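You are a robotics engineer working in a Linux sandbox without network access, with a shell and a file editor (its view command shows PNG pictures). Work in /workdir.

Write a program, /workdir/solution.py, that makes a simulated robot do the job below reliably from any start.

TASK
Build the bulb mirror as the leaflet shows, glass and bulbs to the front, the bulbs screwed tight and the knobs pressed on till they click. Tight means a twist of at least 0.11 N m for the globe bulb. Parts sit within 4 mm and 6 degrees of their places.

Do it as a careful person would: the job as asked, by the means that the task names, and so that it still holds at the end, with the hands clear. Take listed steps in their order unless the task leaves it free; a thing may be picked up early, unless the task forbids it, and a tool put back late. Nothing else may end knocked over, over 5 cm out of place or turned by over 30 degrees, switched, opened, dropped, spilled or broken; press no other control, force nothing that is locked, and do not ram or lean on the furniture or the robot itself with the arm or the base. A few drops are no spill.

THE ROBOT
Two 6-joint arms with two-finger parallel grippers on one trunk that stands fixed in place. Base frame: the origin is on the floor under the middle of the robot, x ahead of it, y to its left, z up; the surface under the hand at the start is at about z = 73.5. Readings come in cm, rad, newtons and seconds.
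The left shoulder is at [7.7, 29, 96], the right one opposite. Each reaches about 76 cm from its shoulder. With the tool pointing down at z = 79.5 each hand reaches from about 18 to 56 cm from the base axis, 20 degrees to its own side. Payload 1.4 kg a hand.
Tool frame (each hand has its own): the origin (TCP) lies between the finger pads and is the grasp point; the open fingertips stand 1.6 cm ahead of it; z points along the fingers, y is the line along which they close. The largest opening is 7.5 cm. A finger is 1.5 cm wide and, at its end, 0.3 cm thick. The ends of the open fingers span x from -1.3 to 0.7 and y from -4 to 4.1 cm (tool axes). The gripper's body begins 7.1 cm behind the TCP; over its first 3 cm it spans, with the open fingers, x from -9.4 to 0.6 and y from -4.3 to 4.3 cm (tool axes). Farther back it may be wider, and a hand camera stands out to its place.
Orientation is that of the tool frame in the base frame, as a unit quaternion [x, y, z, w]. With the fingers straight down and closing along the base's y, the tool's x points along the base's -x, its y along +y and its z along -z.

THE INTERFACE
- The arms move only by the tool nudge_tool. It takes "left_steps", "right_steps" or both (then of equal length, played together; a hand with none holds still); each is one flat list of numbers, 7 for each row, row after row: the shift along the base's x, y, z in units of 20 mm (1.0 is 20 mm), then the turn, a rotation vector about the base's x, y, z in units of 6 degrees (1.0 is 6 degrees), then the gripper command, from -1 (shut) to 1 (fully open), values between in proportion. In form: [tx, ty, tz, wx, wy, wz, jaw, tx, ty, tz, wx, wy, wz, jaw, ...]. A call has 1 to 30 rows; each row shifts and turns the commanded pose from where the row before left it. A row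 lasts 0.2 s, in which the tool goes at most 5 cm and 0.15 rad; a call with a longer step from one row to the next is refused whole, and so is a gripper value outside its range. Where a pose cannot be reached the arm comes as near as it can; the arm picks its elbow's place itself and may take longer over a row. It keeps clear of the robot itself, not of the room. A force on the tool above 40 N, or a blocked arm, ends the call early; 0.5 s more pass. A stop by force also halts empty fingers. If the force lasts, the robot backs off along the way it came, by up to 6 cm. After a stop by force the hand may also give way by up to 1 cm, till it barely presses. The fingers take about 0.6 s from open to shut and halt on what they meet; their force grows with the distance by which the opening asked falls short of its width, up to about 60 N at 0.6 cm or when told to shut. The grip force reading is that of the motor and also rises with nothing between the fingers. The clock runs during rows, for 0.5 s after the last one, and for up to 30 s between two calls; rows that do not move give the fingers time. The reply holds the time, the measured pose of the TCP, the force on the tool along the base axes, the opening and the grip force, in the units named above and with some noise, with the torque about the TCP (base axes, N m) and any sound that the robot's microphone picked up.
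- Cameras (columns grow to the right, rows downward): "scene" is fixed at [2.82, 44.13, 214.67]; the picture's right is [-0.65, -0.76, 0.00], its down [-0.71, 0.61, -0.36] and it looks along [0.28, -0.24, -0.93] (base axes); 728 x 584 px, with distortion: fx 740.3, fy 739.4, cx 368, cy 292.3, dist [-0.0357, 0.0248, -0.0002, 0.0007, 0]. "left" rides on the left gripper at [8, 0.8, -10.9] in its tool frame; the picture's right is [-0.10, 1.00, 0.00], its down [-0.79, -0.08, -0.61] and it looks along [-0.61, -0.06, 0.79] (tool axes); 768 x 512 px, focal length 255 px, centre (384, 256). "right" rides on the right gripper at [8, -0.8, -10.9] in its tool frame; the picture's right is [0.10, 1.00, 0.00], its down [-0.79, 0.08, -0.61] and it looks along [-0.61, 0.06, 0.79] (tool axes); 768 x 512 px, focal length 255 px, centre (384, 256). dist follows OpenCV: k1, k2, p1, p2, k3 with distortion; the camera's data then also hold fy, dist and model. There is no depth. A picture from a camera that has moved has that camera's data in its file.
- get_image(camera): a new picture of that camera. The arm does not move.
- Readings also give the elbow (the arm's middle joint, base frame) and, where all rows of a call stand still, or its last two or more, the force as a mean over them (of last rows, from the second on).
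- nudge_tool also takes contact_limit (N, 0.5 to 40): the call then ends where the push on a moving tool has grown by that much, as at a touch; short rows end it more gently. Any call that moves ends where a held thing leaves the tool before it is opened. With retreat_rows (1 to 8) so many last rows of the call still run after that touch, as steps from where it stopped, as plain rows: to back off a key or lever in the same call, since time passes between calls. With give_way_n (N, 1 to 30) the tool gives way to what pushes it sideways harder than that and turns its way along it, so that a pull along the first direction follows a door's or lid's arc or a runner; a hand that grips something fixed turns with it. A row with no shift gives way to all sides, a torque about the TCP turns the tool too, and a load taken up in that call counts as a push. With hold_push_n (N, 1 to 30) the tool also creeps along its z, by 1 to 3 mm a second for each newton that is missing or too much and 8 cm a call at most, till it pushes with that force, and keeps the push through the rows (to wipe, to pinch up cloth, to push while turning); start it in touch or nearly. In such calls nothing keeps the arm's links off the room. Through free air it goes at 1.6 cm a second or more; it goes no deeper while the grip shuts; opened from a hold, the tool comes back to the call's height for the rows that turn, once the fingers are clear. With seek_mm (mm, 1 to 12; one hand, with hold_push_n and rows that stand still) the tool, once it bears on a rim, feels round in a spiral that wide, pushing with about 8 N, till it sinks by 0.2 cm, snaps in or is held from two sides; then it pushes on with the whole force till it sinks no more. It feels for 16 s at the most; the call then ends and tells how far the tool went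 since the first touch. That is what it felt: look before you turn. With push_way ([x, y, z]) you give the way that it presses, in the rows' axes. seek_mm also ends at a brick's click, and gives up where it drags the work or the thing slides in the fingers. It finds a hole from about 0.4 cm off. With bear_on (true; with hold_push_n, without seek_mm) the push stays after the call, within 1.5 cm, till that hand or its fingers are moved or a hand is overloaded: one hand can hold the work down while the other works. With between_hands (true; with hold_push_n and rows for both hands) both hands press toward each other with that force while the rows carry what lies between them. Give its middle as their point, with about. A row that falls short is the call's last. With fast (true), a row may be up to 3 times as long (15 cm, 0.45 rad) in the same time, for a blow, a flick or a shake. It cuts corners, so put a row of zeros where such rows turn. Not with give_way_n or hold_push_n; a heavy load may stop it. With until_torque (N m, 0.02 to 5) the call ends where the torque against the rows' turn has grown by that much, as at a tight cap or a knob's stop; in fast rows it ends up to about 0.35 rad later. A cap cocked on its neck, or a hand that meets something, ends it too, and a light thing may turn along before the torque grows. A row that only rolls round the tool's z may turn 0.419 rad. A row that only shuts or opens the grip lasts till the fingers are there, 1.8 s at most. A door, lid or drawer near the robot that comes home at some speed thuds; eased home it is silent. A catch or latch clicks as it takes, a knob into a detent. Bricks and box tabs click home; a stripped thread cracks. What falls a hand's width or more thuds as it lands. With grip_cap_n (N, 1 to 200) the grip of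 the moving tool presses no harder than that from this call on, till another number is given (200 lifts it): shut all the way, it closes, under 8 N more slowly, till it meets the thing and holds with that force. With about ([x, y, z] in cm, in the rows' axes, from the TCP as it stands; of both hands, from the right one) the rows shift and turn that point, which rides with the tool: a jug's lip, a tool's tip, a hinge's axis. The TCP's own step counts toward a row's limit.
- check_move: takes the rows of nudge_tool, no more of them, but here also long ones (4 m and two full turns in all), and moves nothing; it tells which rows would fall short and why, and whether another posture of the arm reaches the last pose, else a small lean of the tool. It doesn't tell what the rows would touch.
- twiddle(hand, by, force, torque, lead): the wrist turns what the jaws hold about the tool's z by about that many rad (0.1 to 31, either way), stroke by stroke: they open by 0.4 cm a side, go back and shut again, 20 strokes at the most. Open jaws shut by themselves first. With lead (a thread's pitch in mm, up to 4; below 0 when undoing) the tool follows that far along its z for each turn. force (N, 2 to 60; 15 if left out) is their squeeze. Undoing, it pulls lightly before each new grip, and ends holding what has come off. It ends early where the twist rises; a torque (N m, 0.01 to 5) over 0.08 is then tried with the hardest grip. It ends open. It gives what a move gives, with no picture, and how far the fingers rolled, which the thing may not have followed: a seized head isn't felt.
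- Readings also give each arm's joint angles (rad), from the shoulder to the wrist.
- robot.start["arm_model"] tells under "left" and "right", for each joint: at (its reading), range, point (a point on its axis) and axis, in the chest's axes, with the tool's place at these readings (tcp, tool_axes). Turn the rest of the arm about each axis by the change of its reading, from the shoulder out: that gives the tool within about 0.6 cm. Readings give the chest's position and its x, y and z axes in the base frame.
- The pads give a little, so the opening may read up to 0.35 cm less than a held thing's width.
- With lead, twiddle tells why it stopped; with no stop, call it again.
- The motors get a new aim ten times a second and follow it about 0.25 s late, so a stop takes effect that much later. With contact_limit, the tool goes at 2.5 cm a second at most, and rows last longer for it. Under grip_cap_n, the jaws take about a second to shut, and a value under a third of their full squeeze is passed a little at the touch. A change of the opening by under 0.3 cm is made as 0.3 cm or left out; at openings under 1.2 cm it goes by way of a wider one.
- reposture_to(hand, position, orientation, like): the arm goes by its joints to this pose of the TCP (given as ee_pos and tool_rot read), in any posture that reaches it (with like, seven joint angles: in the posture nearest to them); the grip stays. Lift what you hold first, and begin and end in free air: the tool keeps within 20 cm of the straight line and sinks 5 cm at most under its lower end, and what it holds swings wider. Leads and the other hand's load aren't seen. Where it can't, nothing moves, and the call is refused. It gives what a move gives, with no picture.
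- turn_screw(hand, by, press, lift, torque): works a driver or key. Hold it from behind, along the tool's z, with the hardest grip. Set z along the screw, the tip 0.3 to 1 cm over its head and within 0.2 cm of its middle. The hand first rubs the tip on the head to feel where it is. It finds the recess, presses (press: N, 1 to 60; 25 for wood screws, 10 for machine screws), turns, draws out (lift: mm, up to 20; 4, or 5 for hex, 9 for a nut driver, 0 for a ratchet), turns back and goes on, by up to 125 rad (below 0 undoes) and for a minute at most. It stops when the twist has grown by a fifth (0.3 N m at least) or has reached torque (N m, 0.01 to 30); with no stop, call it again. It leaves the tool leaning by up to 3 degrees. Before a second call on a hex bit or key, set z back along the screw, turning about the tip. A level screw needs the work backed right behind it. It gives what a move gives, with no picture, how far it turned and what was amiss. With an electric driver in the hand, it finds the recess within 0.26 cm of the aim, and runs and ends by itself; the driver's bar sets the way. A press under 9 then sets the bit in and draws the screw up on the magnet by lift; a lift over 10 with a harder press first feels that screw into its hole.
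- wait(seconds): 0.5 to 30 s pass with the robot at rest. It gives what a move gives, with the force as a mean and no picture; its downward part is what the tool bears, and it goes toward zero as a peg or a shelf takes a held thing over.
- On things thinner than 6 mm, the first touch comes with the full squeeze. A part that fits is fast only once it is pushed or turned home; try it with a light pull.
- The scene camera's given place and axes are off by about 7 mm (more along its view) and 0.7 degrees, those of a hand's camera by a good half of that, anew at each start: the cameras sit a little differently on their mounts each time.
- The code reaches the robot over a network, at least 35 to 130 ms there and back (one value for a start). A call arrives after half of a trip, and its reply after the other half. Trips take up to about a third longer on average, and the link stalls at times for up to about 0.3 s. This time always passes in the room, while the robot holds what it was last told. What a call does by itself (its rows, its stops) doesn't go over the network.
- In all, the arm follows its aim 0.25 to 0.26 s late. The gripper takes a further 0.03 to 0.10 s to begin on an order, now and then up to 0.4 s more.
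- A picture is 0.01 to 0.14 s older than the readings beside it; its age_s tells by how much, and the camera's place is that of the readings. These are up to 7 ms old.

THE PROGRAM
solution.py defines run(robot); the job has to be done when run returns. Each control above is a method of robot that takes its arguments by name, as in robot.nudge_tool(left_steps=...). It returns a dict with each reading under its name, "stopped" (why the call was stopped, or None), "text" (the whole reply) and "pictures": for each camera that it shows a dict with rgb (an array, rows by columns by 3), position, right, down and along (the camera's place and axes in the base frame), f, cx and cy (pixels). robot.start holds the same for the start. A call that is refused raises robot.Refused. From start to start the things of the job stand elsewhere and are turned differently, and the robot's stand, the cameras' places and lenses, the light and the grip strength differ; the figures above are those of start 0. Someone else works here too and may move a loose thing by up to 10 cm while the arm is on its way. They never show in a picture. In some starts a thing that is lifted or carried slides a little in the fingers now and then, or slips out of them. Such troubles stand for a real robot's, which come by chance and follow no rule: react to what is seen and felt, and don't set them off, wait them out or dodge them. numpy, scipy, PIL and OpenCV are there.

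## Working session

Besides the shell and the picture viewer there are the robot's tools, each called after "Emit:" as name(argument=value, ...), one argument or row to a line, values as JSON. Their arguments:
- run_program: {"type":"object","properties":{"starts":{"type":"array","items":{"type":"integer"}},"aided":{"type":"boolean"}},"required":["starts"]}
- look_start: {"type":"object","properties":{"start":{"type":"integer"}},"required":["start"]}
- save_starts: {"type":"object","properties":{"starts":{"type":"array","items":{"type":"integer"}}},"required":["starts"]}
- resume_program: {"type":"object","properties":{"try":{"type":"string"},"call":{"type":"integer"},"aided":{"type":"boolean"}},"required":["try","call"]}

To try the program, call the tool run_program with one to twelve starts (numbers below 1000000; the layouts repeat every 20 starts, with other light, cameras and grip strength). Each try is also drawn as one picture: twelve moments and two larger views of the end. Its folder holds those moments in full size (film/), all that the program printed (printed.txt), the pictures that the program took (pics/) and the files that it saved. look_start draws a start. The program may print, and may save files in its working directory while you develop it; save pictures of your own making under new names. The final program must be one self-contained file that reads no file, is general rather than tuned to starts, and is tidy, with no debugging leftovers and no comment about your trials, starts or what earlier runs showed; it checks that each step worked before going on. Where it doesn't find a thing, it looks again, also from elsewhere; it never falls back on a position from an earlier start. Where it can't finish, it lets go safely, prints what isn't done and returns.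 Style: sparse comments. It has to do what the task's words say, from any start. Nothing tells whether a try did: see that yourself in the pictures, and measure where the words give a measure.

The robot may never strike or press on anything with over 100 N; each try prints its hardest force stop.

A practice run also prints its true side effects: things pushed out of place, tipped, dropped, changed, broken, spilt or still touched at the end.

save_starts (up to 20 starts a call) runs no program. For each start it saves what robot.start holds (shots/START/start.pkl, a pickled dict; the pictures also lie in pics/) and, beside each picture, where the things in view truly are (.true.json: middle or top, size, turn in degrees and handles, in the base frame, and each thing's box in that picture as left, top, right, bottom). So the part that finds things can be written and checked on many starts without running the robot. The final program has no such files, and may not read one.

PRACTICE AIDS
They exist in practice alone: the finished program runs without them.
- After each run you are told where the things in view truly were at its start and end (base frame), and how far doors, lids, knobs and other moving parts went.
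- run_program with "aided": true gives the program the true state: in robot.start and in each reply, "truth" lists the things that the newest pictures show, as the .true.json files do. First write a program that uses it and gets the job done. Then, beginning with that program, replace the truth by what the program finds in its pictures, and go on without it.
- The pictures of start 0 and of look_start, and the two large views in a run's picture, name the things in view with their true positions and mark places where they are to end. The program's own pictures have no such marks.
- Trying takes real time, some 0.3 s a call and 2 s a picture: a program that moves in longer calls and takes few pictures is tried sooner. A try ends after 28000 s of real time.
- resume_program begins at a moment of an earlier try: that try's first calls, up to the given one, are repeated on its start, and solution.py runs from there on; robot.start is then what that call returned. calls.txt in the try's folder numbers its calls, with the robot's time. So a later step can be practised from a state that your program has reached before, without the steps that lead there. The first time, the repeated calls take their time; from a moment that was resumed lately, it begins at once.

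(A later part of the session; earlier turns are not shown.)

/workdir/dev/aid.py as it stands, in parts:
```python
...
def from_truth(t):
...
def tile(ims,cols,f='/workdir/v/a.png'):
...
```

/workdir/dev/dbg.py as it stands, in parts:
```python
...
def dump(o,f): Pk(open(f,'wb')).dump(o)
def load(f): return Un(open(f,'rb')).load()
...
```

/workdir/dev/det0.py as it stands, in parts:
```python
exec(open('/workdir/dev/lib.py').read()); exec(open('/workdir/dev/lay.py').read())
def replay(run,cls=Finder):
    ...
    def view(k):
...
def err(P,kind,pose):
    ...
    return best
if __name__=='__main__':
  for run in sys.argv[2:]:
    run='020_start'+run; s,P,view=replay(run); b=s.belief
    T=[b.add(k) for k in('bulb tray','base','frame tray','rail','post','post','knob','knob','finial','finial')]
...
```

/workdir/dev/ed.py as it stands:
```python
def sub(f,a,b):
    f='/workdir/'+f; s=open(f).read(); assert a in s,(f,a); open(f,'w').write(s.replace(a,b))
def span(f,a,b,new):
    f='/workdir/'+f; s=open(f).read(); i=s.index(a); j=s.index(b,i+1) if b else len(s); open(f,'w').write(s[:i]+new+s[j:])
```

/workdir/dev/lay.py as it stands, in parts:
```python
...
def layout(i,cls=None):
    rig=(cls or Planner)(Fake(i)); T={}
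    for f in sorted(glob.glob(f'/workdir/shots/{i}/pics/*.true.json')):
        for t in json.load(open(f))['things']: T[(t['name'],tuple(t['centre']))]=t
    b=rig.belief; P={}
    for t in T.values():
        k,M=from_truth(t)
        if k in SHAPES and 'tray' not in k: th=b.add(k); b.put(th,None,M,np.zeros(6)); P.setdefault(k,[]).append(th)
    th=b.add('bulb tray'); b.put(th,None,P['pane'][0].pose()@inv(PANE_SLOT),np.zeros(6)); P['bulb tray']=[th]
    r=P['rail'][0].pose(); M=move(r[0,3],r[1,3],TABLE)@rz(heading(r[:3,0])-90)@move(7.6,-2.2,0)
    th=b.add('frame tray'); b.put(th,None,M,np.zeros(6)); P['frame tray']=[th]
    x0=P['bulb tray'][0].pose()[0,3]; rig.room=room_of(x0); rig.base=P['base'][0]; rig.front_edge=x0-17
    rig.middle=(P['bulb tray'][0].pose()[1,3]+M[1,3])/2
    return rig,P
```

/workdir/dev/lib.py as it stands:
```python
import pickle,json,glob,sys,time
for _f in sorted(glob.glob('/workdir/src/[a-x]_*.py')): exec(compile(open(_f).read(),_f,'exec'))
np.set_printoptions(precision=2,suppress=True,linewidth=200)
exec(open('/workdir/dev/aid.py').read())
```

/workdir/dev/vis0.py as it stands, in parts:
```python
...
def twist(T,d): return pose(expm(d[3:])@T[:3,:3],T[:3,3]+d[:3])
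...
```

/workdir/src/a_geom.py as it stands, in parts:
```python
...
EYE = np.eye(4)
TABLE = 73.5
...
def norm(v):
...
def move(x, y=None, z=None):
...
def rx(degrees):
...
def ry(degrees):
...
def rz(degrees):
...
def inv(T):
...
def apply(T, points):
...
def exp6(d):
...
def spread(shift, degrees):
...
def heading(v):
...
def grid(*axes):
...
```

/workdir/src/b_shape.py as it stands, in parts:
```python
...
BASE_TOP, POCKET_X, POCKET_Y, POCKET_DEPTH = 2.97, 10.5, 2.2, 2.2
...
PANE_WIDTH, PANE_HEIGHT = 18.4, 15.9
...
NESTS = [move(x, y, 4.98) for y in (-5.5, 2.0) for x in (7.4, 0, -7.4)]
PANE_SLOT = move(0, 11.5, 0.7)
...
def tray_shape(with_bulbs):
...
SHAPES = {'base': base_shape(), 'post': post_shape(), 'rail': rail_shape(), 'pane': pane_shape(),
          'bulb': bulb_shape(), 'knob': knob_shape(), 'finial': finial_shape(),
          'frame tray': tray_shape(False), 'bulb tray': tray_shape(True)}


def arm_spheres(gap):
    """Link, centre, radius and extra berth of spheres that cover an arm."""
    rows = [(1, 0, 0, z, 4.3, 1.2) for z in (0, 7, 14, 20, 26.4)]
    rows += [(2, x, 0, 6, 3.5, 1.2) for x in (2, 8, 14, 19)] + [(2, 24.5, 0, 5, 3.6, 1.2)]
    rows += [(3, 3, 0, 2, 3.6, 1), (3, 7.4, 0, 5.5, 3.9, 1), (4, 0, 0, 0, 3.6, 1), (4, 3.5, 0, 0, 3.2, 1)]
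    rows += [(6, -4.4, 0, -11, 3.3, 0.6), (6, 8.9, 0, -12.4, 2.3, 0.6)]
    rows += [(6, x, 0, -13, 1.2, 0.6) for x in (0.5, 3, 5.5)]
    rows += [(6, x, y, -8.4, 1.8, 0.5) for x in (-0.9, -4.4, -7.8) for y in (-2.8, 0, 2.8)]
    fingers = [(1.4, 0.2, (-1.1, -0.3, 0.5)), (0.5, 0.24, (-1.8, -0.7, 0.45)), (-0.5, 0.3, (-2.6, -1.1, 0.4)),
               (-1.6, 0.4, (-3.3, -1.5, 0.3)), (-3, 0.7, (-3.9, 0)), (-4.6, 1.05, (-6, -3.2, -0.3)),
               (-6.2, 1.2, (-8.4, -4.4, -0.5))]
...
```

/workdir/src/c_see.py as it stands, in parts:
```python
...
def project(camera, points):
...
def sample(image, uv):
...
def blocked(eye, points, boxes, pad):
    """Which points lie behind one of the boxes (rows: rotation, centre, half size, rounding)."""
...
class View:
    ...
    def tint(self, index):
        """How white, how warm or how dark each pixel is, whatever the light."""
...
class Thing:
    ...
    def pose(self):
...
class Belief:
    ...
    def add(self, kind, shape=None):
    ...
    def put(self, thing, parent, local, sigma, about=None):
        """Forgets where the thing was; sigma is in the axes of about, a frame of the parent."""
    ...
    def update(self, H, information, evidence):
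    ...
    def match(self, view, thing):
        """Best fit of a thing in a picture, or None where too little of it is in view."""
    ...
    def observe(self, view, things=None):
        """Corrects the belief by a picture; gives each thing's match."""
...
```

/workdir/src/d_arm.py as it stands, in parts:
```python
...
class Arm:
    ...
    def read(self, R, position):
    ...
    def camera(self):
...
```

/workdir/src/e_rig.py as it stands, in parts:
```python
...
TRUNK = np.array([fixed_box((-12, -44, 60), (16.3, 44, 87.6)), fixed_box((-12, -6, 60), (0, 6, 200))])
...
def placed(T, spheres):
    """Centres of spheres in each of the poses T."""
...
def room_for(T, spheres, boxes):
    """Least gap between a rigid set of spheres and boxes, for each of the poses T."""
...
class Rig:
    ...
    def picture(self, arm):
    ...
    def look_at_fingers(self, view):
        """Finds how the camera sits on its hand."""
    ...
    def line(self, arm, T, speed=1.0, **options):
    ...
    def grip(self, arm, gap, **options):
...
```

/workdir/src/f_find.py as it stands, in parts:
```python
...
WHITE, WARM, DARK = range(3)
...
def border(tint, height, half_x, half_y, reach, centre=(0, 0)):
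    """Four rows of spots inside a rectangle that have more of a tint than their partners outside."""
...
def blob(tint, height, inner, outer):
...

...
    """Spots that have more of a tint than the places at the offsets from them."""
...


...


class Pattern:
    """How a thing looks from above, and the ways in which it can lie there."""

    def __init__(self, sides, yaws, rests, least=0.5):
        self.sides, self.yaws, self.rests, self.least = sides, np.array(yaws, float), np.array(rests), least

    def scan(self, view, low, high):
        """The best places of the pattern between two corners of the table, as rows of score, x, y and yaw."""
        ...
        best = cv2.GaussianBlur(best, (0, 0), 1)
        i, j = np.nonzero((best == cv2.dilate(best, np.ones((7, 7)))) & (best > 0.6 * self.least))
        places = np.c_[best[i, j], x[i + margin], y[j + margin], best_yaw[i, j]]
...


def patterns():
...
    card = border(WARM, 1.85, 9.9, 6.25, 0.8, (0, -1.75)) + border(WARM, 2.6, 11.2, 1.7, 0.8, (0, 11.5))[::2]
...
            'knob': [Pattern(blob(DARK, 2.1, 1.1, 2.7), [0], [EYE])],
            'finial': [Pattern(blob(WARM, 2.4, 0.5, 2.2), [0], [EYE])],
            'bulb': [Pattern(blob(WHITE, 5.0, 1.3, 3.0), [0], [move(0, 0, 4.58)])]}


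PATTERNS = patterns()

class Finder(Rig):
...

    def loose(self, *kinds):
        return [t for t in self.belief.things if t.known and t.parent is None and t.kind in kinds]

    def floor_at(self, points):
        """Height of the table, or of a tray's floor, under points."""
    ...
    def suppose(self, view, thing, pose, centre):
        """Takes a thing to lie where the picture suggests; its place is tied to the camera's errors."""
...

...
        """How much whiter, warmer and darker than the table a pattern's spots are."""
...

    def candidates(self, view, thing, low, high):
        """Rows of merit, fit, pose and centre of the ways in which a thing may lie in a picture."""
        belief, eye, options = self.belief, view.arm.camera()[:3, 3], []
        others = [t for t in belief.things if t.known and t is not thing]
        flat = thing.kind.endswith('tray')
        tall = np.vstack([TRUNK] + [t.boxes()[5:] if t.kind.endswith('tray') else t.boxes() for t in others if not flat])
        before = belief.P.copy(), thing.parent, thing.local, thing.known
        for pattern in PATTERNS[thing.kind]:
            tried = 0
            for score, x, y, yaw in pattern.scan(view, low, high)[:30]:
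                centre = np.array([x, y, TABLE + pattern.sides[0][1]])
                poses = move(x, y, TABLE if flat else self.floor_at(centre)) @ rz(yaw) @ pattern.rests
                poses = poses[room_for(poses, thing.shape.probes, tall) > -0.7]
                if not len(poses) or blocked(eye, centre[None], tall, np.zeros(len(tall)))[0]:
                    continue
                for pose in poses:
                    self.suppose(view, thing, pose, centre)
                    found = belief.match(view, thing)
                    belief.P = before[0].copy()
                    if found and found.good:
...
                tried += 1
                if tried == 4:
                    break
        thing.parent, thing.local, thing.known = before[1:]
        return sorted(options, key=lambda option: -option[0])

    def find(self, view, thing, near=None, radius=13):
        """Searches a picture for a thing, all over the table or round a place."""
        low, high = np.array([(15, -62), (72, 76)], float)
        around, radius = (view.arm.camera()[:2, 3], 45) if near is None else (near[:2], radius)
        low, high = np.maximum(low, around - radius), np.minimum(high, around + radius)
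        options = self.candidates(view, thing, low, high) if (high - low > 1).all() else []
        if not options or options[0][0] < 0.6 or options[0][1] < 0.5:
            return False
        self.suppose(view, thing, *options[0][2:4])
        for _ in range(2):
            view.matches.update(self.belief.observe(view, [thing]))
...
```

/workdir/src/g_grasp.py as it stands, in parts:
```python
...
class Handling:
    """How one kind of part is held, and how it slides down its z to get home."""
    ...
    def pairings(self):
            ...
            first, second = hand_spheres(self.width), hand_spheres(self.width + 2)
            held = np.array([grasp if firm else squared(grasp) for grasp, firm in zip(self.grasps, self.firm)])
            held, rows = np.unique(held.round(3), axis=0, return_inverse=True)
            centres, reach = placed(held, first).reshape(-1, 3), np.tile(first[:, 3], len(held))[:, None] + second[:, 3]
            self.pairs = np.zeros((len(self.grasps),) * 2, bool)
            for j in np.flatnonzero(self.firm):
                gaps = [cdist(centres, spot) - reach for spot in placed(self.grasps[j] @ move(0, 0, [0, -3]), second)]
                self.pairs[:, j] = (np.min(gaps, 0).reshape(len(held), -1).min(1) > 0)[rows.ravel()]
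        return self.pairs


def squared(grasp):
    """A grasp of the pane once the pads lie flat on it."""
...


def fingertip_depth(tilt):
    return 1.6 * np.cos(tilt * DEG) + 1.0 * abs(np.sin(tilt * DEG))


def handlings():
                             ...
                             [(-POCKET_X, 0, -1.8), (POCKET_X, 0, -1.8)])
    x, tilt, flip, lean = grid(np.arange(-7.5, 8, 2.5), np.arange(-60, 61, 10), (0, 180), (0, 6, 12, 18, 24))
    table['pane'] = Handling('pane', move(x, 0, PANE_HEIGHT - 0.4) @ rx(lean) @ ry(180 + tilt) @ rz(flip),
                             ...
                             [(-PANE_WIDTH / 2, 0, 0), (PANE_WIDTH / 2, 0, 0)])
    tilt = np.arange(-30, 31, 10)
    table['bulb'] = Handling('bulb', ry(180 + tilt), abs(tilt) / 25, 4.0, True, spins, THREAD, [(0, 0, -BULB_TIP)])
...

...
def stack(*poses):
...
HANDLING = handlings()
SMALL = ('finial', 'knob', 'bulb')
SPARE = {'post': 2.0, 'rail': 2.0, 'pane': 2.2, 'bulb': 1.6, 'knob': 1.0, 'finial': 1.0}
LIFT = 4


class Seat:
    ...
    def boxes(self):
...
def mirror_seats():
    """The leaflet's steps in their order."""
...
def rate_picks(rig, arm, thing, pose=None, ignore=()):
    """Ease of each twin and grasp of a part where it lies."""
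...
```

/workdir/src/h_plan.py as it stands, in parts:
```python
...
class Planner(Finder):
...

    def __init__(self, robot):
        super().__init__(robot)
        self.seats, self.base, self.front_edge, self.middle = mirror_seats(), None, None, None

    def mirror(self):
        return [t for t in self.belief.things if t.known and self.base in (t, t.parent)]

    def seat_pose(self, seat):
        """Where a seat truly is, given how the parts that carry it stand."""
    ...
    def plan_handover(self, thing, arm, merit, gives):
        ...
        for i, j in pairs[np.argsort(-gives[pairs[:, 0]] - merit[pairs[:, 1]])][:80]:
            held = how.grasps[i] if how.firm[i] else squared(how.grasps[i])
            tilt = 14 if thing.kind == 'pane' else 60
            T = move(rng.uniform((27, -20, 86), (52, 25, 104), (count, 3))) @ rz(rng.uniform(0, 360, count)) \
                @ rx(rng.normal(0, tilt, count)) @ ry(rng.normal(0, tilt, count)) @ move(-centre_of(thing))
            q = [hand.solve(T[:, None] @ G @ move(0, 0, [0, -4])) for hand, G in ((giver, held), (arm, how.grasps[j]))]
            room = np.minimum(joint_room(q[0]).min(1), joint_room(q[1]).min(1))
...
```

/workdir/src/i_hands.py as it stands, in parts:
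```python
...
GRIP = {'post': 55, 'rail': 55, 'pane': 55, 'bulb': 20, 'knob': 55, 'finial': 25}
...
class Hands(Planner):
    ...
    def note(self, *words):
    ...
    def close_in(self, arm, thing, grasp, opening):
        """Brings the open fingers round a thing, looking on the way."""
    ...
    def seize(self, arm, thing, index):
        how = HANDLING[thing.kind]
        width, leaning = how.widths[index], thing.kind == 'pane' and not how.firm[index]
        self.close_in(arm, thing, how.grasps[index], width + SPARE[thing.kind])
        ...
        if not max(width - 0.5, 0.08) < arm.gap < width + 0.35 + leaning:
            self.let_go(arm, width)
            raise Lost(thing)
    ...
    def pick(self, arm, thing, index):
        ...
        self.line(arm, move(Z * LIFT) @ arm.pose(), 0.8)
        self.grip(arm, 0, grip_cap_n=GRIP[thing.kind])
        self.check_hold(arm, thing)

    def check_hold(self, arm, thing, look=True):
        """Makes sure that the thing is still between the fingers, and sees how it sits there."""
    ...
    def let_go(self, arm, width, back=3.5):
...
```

```bash
cd /workdir; python - <<'E'
exec(open('/workdir/dev/ed.py').read())
span('src/f_find.py',"class Pattern:","    def scan(","""def dots(tint, height, centres, offsets):
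    \"\"\"Spots that have more of a tint than the places at the offsets from them.\"\"\"
    centres, offsets = np.array(centres, float), np.array(offsets, float)
    return [(tint, height, np.repeat(centres, len(offsets), 0), (centres[:, None] + offsets).reshape(-1, 2))]


def swapped(sides):
    return [(tint, height, outer, inner) for tint, height, inner, outer in sides]


class Pattern:
    \"\"\"How a thing looks from above, and the ways in which it can lie there.\"\"\"

    def __init__(self, sides, yaws, rests, least=0.5):
        self.sides, self.yaws, self.rests, self.least = sides, np.array(yaws, float), np.array(rests), least

""")
span('src/f_find.py',"def patterns():","PATTERNS =","""def patterns():
    half_turn, full_turn, facing = np.arange(0, 180, 3), np.arange(0, 360, 4), np.arange(-132, -47, 3)
    rim = swapped(border(WARM, 1.2, 13, 16, 1.1))
    card = border(WARM, 1.85, 9.9, 6.25, 0.8, (0, -1.75)) + border(WARM, 2.6, 11.2, 1.7, 0.8, (0, 11.5))[::2]
    nests = dots(WHITE, 5.0, np.array(NESTS)[:, :2, 3], [(-3.3, 0), (3.3, 0)])
    rail = border(WHITE, 3.4, 12.3, 1.8, 0.6) + swapped(dots(WHITE, 4.3, [(-4, 0), (4, 0)], [(-2.8, 0), (2.8, 0)]))
    post = border(WHITE, 3.4, 1.8, 9.1, 0.6) + swapped(dots(WHITE, 4.3, [(0, -2.3), (0, 5.3)], [(0, -2.8), (0, 2.6)]))
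    return {'bulb tray': [Pattern(rim[::2] + card + nests * 2, facing, [EYE], 0.4)],
            'base': [Pattern(border(WHITE, BASE_TOP, 14.5, 6, 0.9), half_turn, rz([0, 180]))],
            'frame tray': [Pattern(rim, facing, [EYE], 0.4)],
            'rail': [Pattern(rail, half_turn, [move(0, 0, 1.5) @ rx(-90)])],
            'post': [Pattern(post, full_turn, [move(0, -9.1, 1.5) @ rx(-90)])],
            'knob': [Pattern(blob(DARK, 2.1, 1.1, 2.7), [0], [EYE])],
            'finial': [Pattern(blob(WARM, 2.4, 0.5, 2.2), [0], [EYE])],
            'bulb': [Pattern(blob(WHITE, 5.0, 1.3, 3.0), [0], [move(0, 0, 4.58)])]}


""")
sub('src/f_find.py',"""                        options.append((score - pattern.least + found.score, found.score, pose, centre))""","""                        options.append((score - pattern.least + found.score, found.score, pose, centre, score, self.paint(view, pattern, move(x, y, TABLE) @ rz(yaw))))""")
sub('src/f_find.py',"*options[0][2:])","*options[0][2:4])")
sub('src/f_find.py',"""    def candidates(""","""    def paint(self, view, pattern, T):
        \"\"\"How much whiter, warmer and darker than the table a pattern's spots are.\"\"\"
        camera, (_, height, spots, _) = view.arm.camera(), pattern.sides[0]
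        table = project(camera, np.stack(grid(T[0, 3] + np.arange(-16, 17, 2), T[1, 3] + np.arange(-24, 25, 2), [TABLE]), 1))[0]
        table = table[sample(view.mask, table) == 0]
        uv = project(camera, apply(T, np.c_[spots, np.full(len(spots), height)]))[0]
        return np.array([np.median(sample(view.tint(k), uv)) - np.percentile(sample(view.tint(k), table), 70 if k == WARM else 50) for k in range(3)])

    def candidates(""")
E
cat > dev/det1.py <<'E'
exec(open('/workdir/dev/det0.py').read().split("if __name__")[0])
# all candidates of each kind in each picture, large things known from truth-free pass
R=[]
for run in sys.argv[1:]:
    run='020_start'+run; s,P,view=replay(run); b=s.belief; T={}
    for kind in P:
        for t in P[kind]: n=b.add(kind); b.put(n,None,t.pose(),spread((.5,.5,.03),(.2,.2,1))); T.setdefault(kind,[]).append(n)
    for k in (2,7,3,8,4,5,9,10,6,11):
        v=view(k); s.look_at_fingers(v); b.observe(v); b.observe(v)
        x0=T['bulb tray'][0].pose()[0,3]; lo=np.array([x0-18,T['bulb tray'][0].pose()[1,3]-24]); hi=np.array([x0+18,T['frame tray'][0].pose()[1,3]+24])
        for kind in PATTERNS:
            hide=[t for kk in {'bulb tray':P,'base':P,'frame tray':P,'rail':['rail','post','finial','knob'],'post':['post','finial','knob'],'knob':['knob','finial'],'finial':['finial'],'bulb':['bulb']}[kind] for t in T[kk]]
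            for t in hide: t.known=False
            Q={kind:[type('o',(),dict(kind=kind,pose=lambda s,p=t.pose():p))() for t in T[kind]]}
            for o in s.candidates(v,T[kind][0],*((lo,hi) if 'tray' not in kind else (np.array([25,-50]),np.array([60,65])))):
                d,a=err(Q,kind,o[2]); R.append((kind,d<1.5 and a<10,o[4],o[1],*o[5],norm(o[3]-v.arm.camera()[:3,3]),d,a,run,k))
            for t in hide: t.known=True
pickle.dump(R,open(f'/tmp/R{sys.argv[1]}.pkl','wb'))
E
python dev/det1.py 20 21 22 23 24 & python dev/det1.py 25 26 27 28 29; wait
cat > /tmp/p.py <<'E'
exec(open('/workdir/dev/lib.py').read())
R=pickle.load(open('/tmp/R20.pkl','rb'))+pickle.load(open('/tmp/R25.pkl','rb')); ims=[]
for kind in PATTERNS:
  for ax in (0,1):
    im=np.full((220,260,3),255,np.uint8)
    for k in np.arange(0,1.01,.1): cv2.line(im,(int(k*250),0),(int(k*250),220),(225,)*3 if abs(k-.5)>.01 else (150,)*3); cv2.line(im,(0,int(215-k*210)),(260,int(215-k*210)),(225,)*3 if abs(k-.5)>.01 else (150,)*3)
    for r in R:
        if r[0]!=kind: continue
        x,y=(r[2],r[3]) if ax==0 else (r[5]/2+.5,r[6 if kind=='knob' else 4]/(4 if kind=='knob' else 2)+.5)
        if ax and r[2]+r[3]<1.0: continue
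        cv2.circle(im,(int(x*250),int(215-y*210)),2,(0,150,0) if r[1] else (255,0,0) if r[8]<2.5 else (0,0,255),-1)
    cv2.putText(im,kind+(' pat/fit' if ax==0 else ' warm/white'),(4,14),0,.45,(0,0,0)); ims.append(im)
tile(ims,6)
E
python /tmp/p.py
```

```text
(no output)
```

View /workdir/v/a.png

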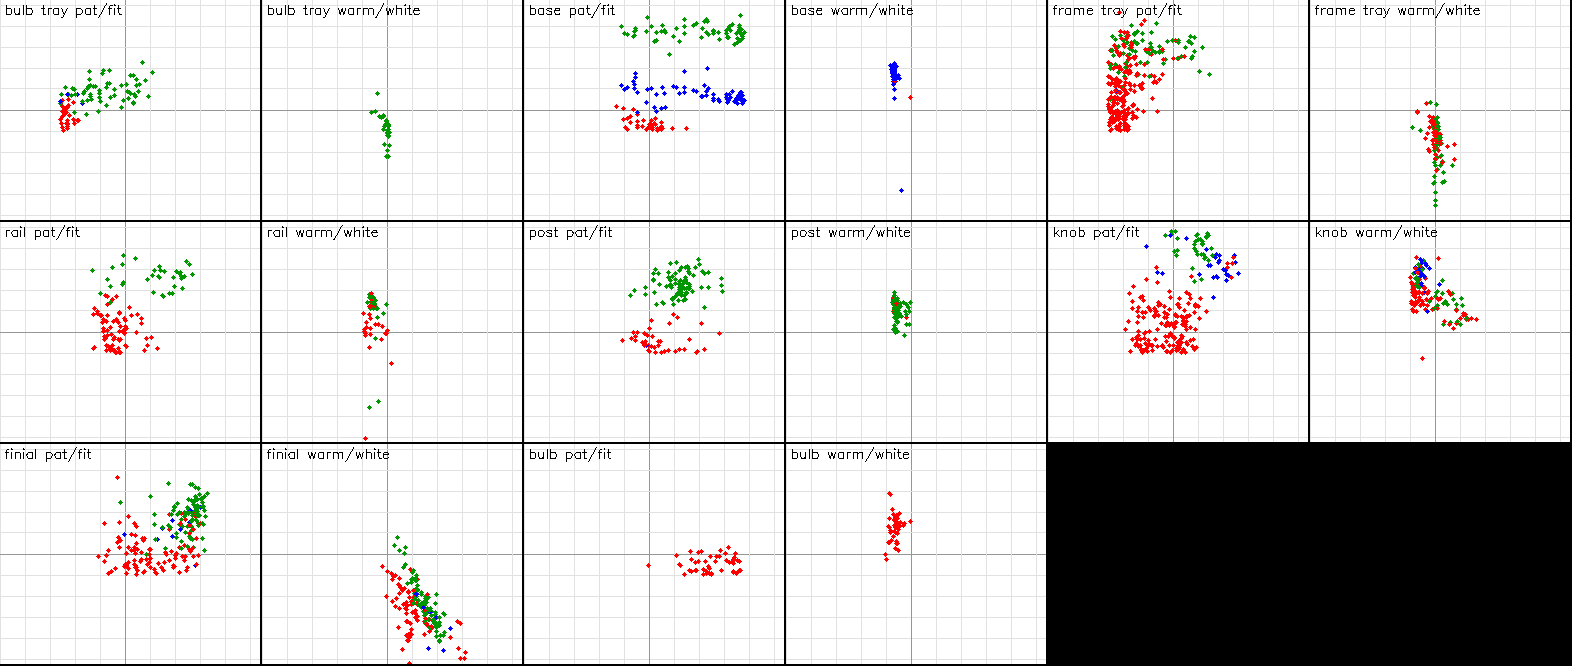

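```bash
cd /workdir; python - <<'E'
exec(open('/workdir/dev/ed.py').read())
f='src/f_find.py'
span(f,"    def paint(","    def candidates(","")
sub(f,'''    """How a thing looks from above, and the ways in which it can lie there."""

    def __init__(self, sides, yaws, rests, least=0.5):
        self.sides, self.yaws, self.rests, self.least = sides, np.array(yaws, float), np.array(rests), least
''','''    """How a thing looks from above, the ways in which it can lie there, and the scores that prove it."""

    def __init__(self, sides, yaws, rests, least, fit):
        self.sides, self.yaws, self.rests, self.least, self.fit = sides, yaws, np.array(rests), least, fit
''')
sub(f,"(best > 0.6 * self.least)","(best > self.least)")
span(f,"    return {'bulb tray'","PATTERNS =","""    return {'bulb tray': [Pattern(rim[::2] + card + nests * 2, facing, [EYE], 0.36, 0.48)],
            'base': [Pattern(border(WHITE, BASE_TOP, 14.5, 6, 0.9), half_turn, rz([0, 180]), 0.5, 0.72)],
            'frame tray': [Pattern(rim, facing, [EYE], 0.4, 0.72)],
            'rail': [Pattern(rail, half_turn, [move(0, 0, 1.5) @ rx(-90)], 0.53, 0.64)],
            'post': [Pattern(post, full_turn, [move(0, -9.1, 1.5) @ rx(-90)], 0.5, 0.63)],
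            'knob': [Pattern(blob(DARK, 2.1, 1.1, 2.7), [0], [EYE], 0.45, 0.78)],
            'finial': [Pattern(blob(WARM, 2.4, 0.5, 2.2), [0], [EYE], 0.66, 0.6)],
            'bulb': [Pattern(blob(WHITE, 5.0, 1.3, 3.0), [0], [move(0, 0, 4.58)], 0.5, 0.7)]}


""")
sub(f,'''    def loose(self, *kinds):
        return [t for t in self.belief.things if t.known and t.parent is None and t.kind in kinds]
''','''    def __init__(self, robot):
        super().__init__(robot)
        self.area = np.array([(15, -62), (72, 76)], float)
        self.bulb_tray, self.base, self.frame_tray = map(self.belief.add, ('bulb tray', 'base', 'frame tray'))

    def loose(self, *kinds):
        return [t for t in self.belief.things if t.known and t.parent in (None, self.bulb_tray) and t.kind in kinds]
''')
span(f,"    def candidates(",None,'''    def candidates(self, view, thing, low, high):
        """Rows of merit, pose and centre of the ways in which a thing may lie in a picture."""
        belief, eye, options = self.belief, view.arm.camera()[:3, 3], []
        flat = thing.kind.endswith('tray')
        tall = np.vstack([TRUNK] + [t.boxes()[5 * t.kind.endswith('tray'):] for t in belief.things if t.known and not flat])
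        before = belief.P.copy(), thing.parent, thing.local
        for pattern in PATTERNS[thing.kind]:
            tried = 0
            for score, x, y, yaw in pattern.scan(view, low, high)[:30]:
                centre = np.array([x, y, TABLE + pattern.sides[0][1]])
                poses = move(x, y, TABLE if flat else self.floor_at(centre)) @ rz(yaw) @ pattern.rests
                poses = poses[room_for(poses, thing.shape.probes, tall) > -0.7]
                if tried == 4 or not len(poses) or blocked(eye, centre[None], tall, np.zeros(len(tall)))[0]:
                    continue
                tried += 1
                for pose in poses:
                    self.suppose(view, thing, pose, centre)
                    found = belief.match(view, thing)
                    belief.P, thing.known = before[0].copy(), False
                    if found and found.good and found.score > pattern.fit:
                        pose = pose @ exp6(found.twist) if thing.kind in ('knob', 'finial') else pose
                        if room_for(pose, thing.shape.probes, tall) > -0.7:
                            options.append((score + found.score, pose, centre))
        thing.parent, thing.local = before[1:]
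        return options

    def find(self, view, thing):
        """Searches a picture for a thing."""
        eye = view.arm.camera()[:2, 3]
        low, high = np.maximum(self.area[0], eye - 45), np.minimum(self.area[1], eye + 45)
        options = self.candidates(view, thing, low, high) if (high - low > 1).all() else []
        if options:
            self.suppose(view, thing, *max(options, key=lambda option: option[0])[1:])
            for _ in range(2):
                view.matches.update(self.belief.observe(view, [thing]))
        return bool(options)
''')
sub(f,"""                        pose = pose @ exp6(found.twist) if thing.kind in ('knob', 'finial') else pose
                        if room_for(pose, thing.shape.probes, tall) > -0.7:
                            options.append((score + found.score, pose, centre))
""","""                        shift = move(*(pose[:3, :3] @ found.twist[:3])[:2] * (thing.kind in SMALL), 0)
                        if room_for(shift @ pose, thing.shape.probes, tall) > -0.7:
                            options.append((score + found.score, shift @ pose, apply(shift, centre)))
""")
sub('src/g_grasp.py',"SMALL = ('finial', 'knob', 'bulb')\n","")
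sub('src/b_shape.py',"def arm_spheres(gap):","SMALL = ('finial', 'knob', 'bulb')\n\n\ndef arm_spheres(gap):")
sub('src/b_shape.py',"tray_shape(True)}\n\n\nSMALL","tray_shape(True)}\nSMALL")
sub('src/h_plan.py',"self.seats, self.base, self.front_edge, self.middle = mirror_seats(), None, None, None","self.seats, self.front_edge, self.middle = mirror_seats(), None, None")
# no leaning grasps of the pane
g='src/g_grasp.py'
span(g,"def squared(","def fingertip_depth","")
sub(g,"""            held = np.array([grasp if firm else squared(grasp) for grasp, firm in zip(self.grasps, self.firm)])
            held, rows = np.unique(held.round(3), axis=0, return_inverse=True)
            centres, reach = placed(held, first).reshape(-1, 3), np.tile(first[:, 3], len(held))[:, None] + second[:, 3]
""","""            count = len(self.grasps)
            centres, reach = placed(self.grasps, first).reshape(-1, 3), np.tile(first[:, 3], count)[:, None] + second[:, 3]
""")
sub(g,"np.zeros((len(self.grasps),) * 2, bool)","np.zeros((count, count), bool)")
sub(g,"(np.min(gaps, 0).reshape(len(held), -1).min(1) > 0)[rows.ravel()]","np.min(gaps, 0).reshape(count, -1).min(1) > 0")
span(g,"    x, tilt, flip, lean = grid(","    tilt = np.arange(-30, 31, 10)","""    x, tilt, flip = grid(np.arange(-7.5, 8, 2.5), np.arange(-70, 71, 10), (0, 180))
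    table['pane'] = Handling('pane', move(x, 0, PANE_HEIGHT - 0.4) @ ry(180 + tilt) @ rz(flip),
                             0.1 * abs(x) + abs(tilt) / 150, 0.4, True, EYE[None], PANE_HEIGHT + 0.1,
                             [(-PANE_WIDTH / 2, 0, 0), (PANE_WIDTH / 2, 0, 0)])
""")
sub('src/h_plan.py',"            held = how.grasps[i] if how.firm[i] else squared(how.grasps[i])\n","")
sub('src/h_plan.py',"for hand, G in ((giver, held), (arm, how.grasps[j]))]","for hand, G in zip((giver, arm), how.grasps[[i, j]])]")
span('src/i_hands.py',"        width, leaning = how.widths","            self.let_go(arm, width)","""        width = how.widths[index]
        self.close_in(arm, thing, how.grasps[index], width + SPARE[thing.kind])
        self.note('grasp', arm, thing, thing.pose() @ how.grasps[index])
        if not max(width - 0.5, 0.08) < self.grip(arm, 0, grip_cap_n=GRIP[thing.kind]) < width + 0.35:
""")
sub('src/i_hands.py',"        self.grip(arm, 0, grip_cap_n=GRIP[thing.kind])\n        self.check_hold(arm, thing)","        self.check_hold(arm, thing)")
span('dev/lay.py',"    for t in T.values():","    x0=P","""    for t in T.values():
        k,M=from_truth(t)
        if k in SHAPES and 'tray' not in k: th=rig.base if k=='base' else b.add(k); b.put(th,None,M,np.zeros(6)); P.setdefault(k,[]).append(th)
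    th=rig.bulb_tray; b.put(th,None,P['pane'][0].pose()@inv(PANE_SLOT),np.zeros(6)); P['bulb tray']=[th]
    for t in P['pane']+P['bulb']: b.put(t,th,inv(th.pose())@t.pose(),np.zeros(6))
    r=P['rail'][0].pose(); M=move(r[0,3],r[1,3],TABLE)@rz(heading(r[:3,0])-90)@move(7.6,-2.2,0)
    th=rig.frame_tray; b.put(th,None,M,np.zeros(6)); P['frame tray']=[th]
""")
E
cat > /tmp/t.py <<'E'
exec(open('/workdir/dev/lib.py').read()); exec(open('/workdir/dev/lay.py').read())
for i in (0,9,15,6,7,8,18,2,13,14):
    s,P=layout(i); T=s.bulb_tray.local; pane=P['pane'][0]; out=[]
    for d in (0,2,3,4,6):
        s.bulb_tray.local=move(-d,0,0)@T
        e=[rate_picks(s,a,pane).max(0) for a in s.belief.arms]
        out.append('%d: L%d %.1f R%d %.1f'%(d,(e[0]>0).sum(),e[0].max(),(e[1]>0).sum(),e[1].max()))
    print(i,' | '.join(out))
E
python /tmp/t.py
```

```text
0 0: L0 -9.0 R22 1.8 | 2: L0 -9.0 R43 1.8 | 3: L0 -9.0 R53 1.8 | 4: L0 -9.0 R59 1.8 | 6: L3 1.6 R72 1.8
9 0: L1 0.9 R0 -9.0 | 2: L2 1.6 R17 1.5 | 3: L3 1.8 R30 1.8 | 4: L4 1.8 R48 1.8 | 6: L6 1.8 R73 1.8
15 0: L0 -9.0 R0 -9.0 | 2: L0 -9.0 R0 -9.0 | 3: L0 -9.0 R2 1.0 | 4: L0 -9.0 R14 1.3 | 6: L0 -9.0 R66 1.8
6 0: L0 -9.0 R0 -9.0 | 2: L0 -9.0 R0 -9.0 | 3: L0 -9.0 R0 -9.0 | 4: L0 -9.0 R0 -9.0 | 6: L0 -9.0 R0 -9.0
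7 0: L0 -9.0 R0 -9.0 | 2: L0 -9.0 R0 -9.0 | 3: L0 -9.0 R0 -9.0 | 4: L0 -9.0 R0 -9.0 | 6: L0 -9.0 R1 1.1
8 0: L0 -9.0 R0 -9.0 | 2: L0 -9.0 R0 -9.0 | 3: L0 -9.0 R0 -9.0 | 4: L0 -9.0 R0 -9.0 | 6: L0 -9.0 R0 -9.0
18 0: L0 -9.0 R0 -9.0 | 2: L1 1.2 R0 -9.0 | 3: L2 1.6 R0 -9.0 | 4: L3 1.8 R0 -9.0 | 6: L6 1.8 R0 -9.0
2 0: L1 1.4 R44 1.8 | 2: L2 1.8 R76 1.8 | 3: L4 1.8 R85 1.8 | 4: L4 1.8 R91 1.8 | 6: L6 1.8 R102 1.8
13 0: L0 -9.0 R44 1.8 | 2: L0 -9.0 R76 1.8 | 3: L0 -9.0 R85 1.8 | 4: L0 -9.0 R92 1.8 | 6: L0 -9.0 R101 1.8
14 0: L0 -9.0 R96 1.8 | 2: L0 -9.0 R105 1.8 | 3: L0 -9.0 R107 1.8 | 4: L1 1.2 R108 1.8 | 6: L2 1.7 R109 1.8
```

```bash
cd /workdir; cat > /tmp/t.py <<'E'
exec(open('/workdir/dev/lib.py').read()); exec(open('/workdir/dev/lay.py').read())
for i in (15,6,7,8,18):
    s,P=layout(i); T=s.bulb_tray.local; pane=P['pane'][0]
    for t in P['knob']: t.known=False
    for d in ((0,0),(2,0),(4,0),(3,-3),(3,3),(8,0),(10,0)):
      out=[]
      for yaw in (-24,-16,-8,0,8,16,24):
        s.bulb_tray.local=move(-d[0],d[1],0)@T@rz(yaw)
        e=[rate_picks(s,a,pane).max(0) for a in s.belief.arms]
        out.append('%d/%d'%((e[0]>1.2).sum(),(e[1]>1.2).sum()))
      print(i,d,' '.join(out))
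E
python /tmp/t.py
```

```text
15 (0, 0) 0/31 0/0 0/0 0/0 0/0 1/0 3/24
15 (2, 0) 0/52 0/16 0/1 0/0 0/1 2/11 4/47
15 (4, 0) 0/67 0/38 0/12 0/2 1/10 3/34 5/62
15 (3, -3) 0/43 0/9 0/1 0/1 0/9 1/42 3/67
15 (3, 3) 0/68 0/50 0/13 0/1 1/0 4/7 8/31
15 (8, 0) 0/86 0/79 0/71 0/72 3/75 6/80 9/85
15 (10, 0) 0/92 0/91 0/87 1/87 4/88 8/91 10/94
6 (0, 0) 0/0 0/0 0/0 0/0 0/0 0/0 0/9
6 (2, 0) 0/0 0/0 0/0 0/0 0/0 0/0 0/28
6 (4, 0) 0/0 0/0 0/0 0/0 0/0 0/5 0/42
6 (3, -3) 0/0 0/0 0/0 0/0 0/0 0/11 0/40
6 (3, 3) 0/1 0/0 0/0 0/0 0/0 0/0 1/18
6 (8, 0) 0/21 0/4 0/0 0/3 0/15 0/53 2/67
6 (10, 0) 0/50 0/19 0/8 0/16 0/46 1/69 3/77
7 (0, 0) 0/28 0/13 0/0 0/0 0/0 1/0 4/0
7 (2, 0) 0/35 0/27 0/0 0/0 0/0 2/0 6/0
7 (4, 0) 0/42 0/39 0/10 0/0 1/0 4/0 8/0
7 (3, -3) 0/42 0/28 0/0 0/0 0/0 2/0 5/0
7 (3, 3) 0/29 0/35 0/12 0/0 1/0 6/0 8/0
7 (8, 0) 0/56 0/60 0/54 1/16 6/0 8/0 13/0
7 (10, 0) 0/60 0/67 0/67 3/43 7/11 10/1 15/0
8 (0, 0) 0/0 0/0 0/0 0/0 0/0 0/0 0/0
8 (2, 0) 0/3 0/0 0/0 0/0 0/0 0/0 1/0
8 (4, 0) 0/18 0/0 0/0 0/0 0/0 0/0 2/14
8 (3, -3) 0/0 0/0 0/0 0/0 0/0 0/0 1/24
8 (3, 3) 0/32 0/0 0/0 0/0 0/0 1/0 3/0
8 (8, 0) 0/62 0/25 0/6 0/0 0/4 2/19 5/56
8 (10, 0) 0/73 0/55 0/22 0/12 1/19 4/49 7/70
18 (0, 0) 0/24 0/7 0/0 0/0 2/0 6/0 10/0
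18 (2, 0) 0/32 0/20 0/0 1/0 4/0 8/0 13/0
18 (4, 0) 0/39 0/36 0/5 2/0 7/0 10/0 15/0
18 (3, -3) 0/41 0/26 0/0 1/0 4/0 8/0 11/0
18 (3, 3) 0/27 0/29 0/3 3/0 7/0 12/0 15/0
18 (8, 0) 0/50 0/56 3/48 7/10 13/0 15/0 18/0
18 (10, 0) 0/56 0/63 5/63 10/38 15/4 18/0 20/0
```

```bash
cd /workdir; grep -v "^  look\|^checkpoint" runs/019_start14/printed.txt | cut -c1-170 | sed -n '8,42p'; grep -c . runs/019_start14/printed.txt; tail -3 runs/019_start14/calls.txt | cut -c1-150; tail -2 runs/015_start14/calls.txt | cut -c1-100
```

```text
drag right 15 15
haul [ 9.31  2.07  0.    0.    0.   -0.07] [-11.3  -7.5   6.4] [-0.37  0.24  0.82] 2.96
haul [ 8.61  1.62  0.    0.    0.   -0.08] [-8.3 -3.1  1.8] [-0.09  0.25  1.11] 2.96
haul [ 2.82  0.4   0.    0.    0.   -0.03] [-12.7  -2.7   2.1] [-0.18  0.39  1.08] 2.96
base [44.24 -0.68] 1.4019495204877717
SEAT 8 bulb right 0.8
grasp bulb 447 [-0.18  0.03  0.05] [ 0.2   0.04 -0.11]
near 457 d [-0.06  0.36  1.57] [ 0.1 -0.5  0.7] sd [1.7 0.8 0.6] F [ 0.7   0.4  -0.08] gap 3.82
near 458 d [-0.11 -0.47  1.54] [ 0.7 -0.2 -0.3] sd [1.7 0.9 0.7] F [ 0.92 -0.4  -0.46] gap 3.82
near 459 d [0.11 0.18 1.66] [ 0.5 -0.2  0. ] sd [1.7 0.9 0.7] F [-2.07 -2.11 -0.75] gap 3.82
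near 460 d [-0.04  0.19  1.52] [ 0.5 -0.4 -0.1] sd [1.8 0.9 0.7] F [1.29 0.6  0.44] gap 3.82
press 461 d [ 0.04 -0.04  1.25] [ 0.3 -0.3  0.1] sd [1.8 1.  0.7] F [-1.1  -1.5  -0.02] gap 3.82 -0.5
press 462 d [-0.05 -0.08  0.88] [ 0.  -0.   0.2] sd [1.8 1.  0.7] F [-1.47 -2.61 -0.73] gap 3.82 -1.2
press 463 d [ 0.07 -0.    0.56] [-0.3  0.2  0.3] sd [1.8 1.  0.7] F [-2.54 -2.09  1.03] gap 3.82 0.6
press 464 d [-0.05  0.03  0.4 ] [-0.6  0.4  0.7] sd [1.8 1.  0.7] F [ 2.17 -0.86  3.79] gap 3.82 3.3
first 465 d [ 0.09 -0.05  0.27] [  -0.    -0.6 -104.3] sd [1.3 1.8 0.8] F [1.2  1.43 2.83] gap 3.82 105.0
stroke 0 104 209 True [0.18 1.61 0.69] [-0.09 -0.05  0.08] 3.78
stroke 1 104 313 True [0.58 2.51 0.69] [-0.11 -0.11  0.06] 3.86
stroke 2 104 417 True [-1.73 -0.42 -2.05] [-0.    0.    0.08] 3.74
stroke 3 104 522 True [-1.28 -0.7  -0.64] [0.03 0.06 0.05] 3.82
stroke 4 105 626 True [-1.81 -0.13 -2.66] [-0.03  0.05  0.1 ] 3.82
   !500 stopped in row 20 (right hand): the torque grew by the amount asked; the commanded pose is now the measured one stopped in row 20 (right hand): the torque grew by
stroke 5 103 729 False [0.28 0.8  0.5 ] [-0.07 -0.06  0.06] 3.82
   !505 stopped in row 5 (right hand): the torque grew by the amount asked; the commanded pose is now the measured one stopped in row 5 (right hand): the torque grew by t
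stroke 6 1 731 False [ 1.51 -0.71 -0.34] [-0.06 -0.04  0.02] 3.86
left 508 d [0.05 0.05 0.18] [ 0.   0.4 -0.1] sd [0.5 0.5 0.4] F [ 2.81  1.29 -0.23] gap 5.03
[([44.3, -0.7, 75.5], 0), ([46.1, -11.2, 85.8], 90), ([45.6, 9.8, 85.8], 90), ([45.9, -0.7, 94.3], 90), ([46.8, -11.1, 97.7], 0), ([46.2, 9.8, 97.7], 0), ([46.9, -0.8, 84
SEAT 9 bulb right 0.5
grasp bulb 515 [ 0.06 -0.   -0.06] [-0.19 -0.08  0.02]
near 524 d [ 0.09 -0.    1.67] [-0.1  0.   0.2] sd [1.7 0.8 0.7] F [-0.8  -0.5  -0.02] gap 3.74
press 525 d [0.01 0.   1.33] [-0.2  0.3 -0.3] sd [1.7 0.8 0.7] F [1.06 0.61 1.23] gap 3.74 1.2
press 526 d [-0.05  0.01  0.88] [-0.1  0.3  0.1] sd [1.7 0.8 0.7] F [0.46 0.21 1.21] gap 3.74 1.2
press 527 d [0.04 0.02 0.67] [-0.3  0.   0.6] sd [1.7 0.8 0.7] F [0.02 2.35 5.58] gap 3.74 5.6
first 529 d [ 0.17 -0.09  0.57] [  -0.4   -0.7 -119.7] sd [1.5 1.6 1. ] F [0.86 2.61 1.31] gap 3.74 120.3
stroke 0 119 239 True [-0.17  0.59 -1.11] [ 0.03 -0.01  0.05] 3.78
185
741 1313.0 s get_image
742 1314.5 s nudge_tool
743 1318.1 s nudge_tool
418 655.7 s get_image
419 655.9 s get_image
```

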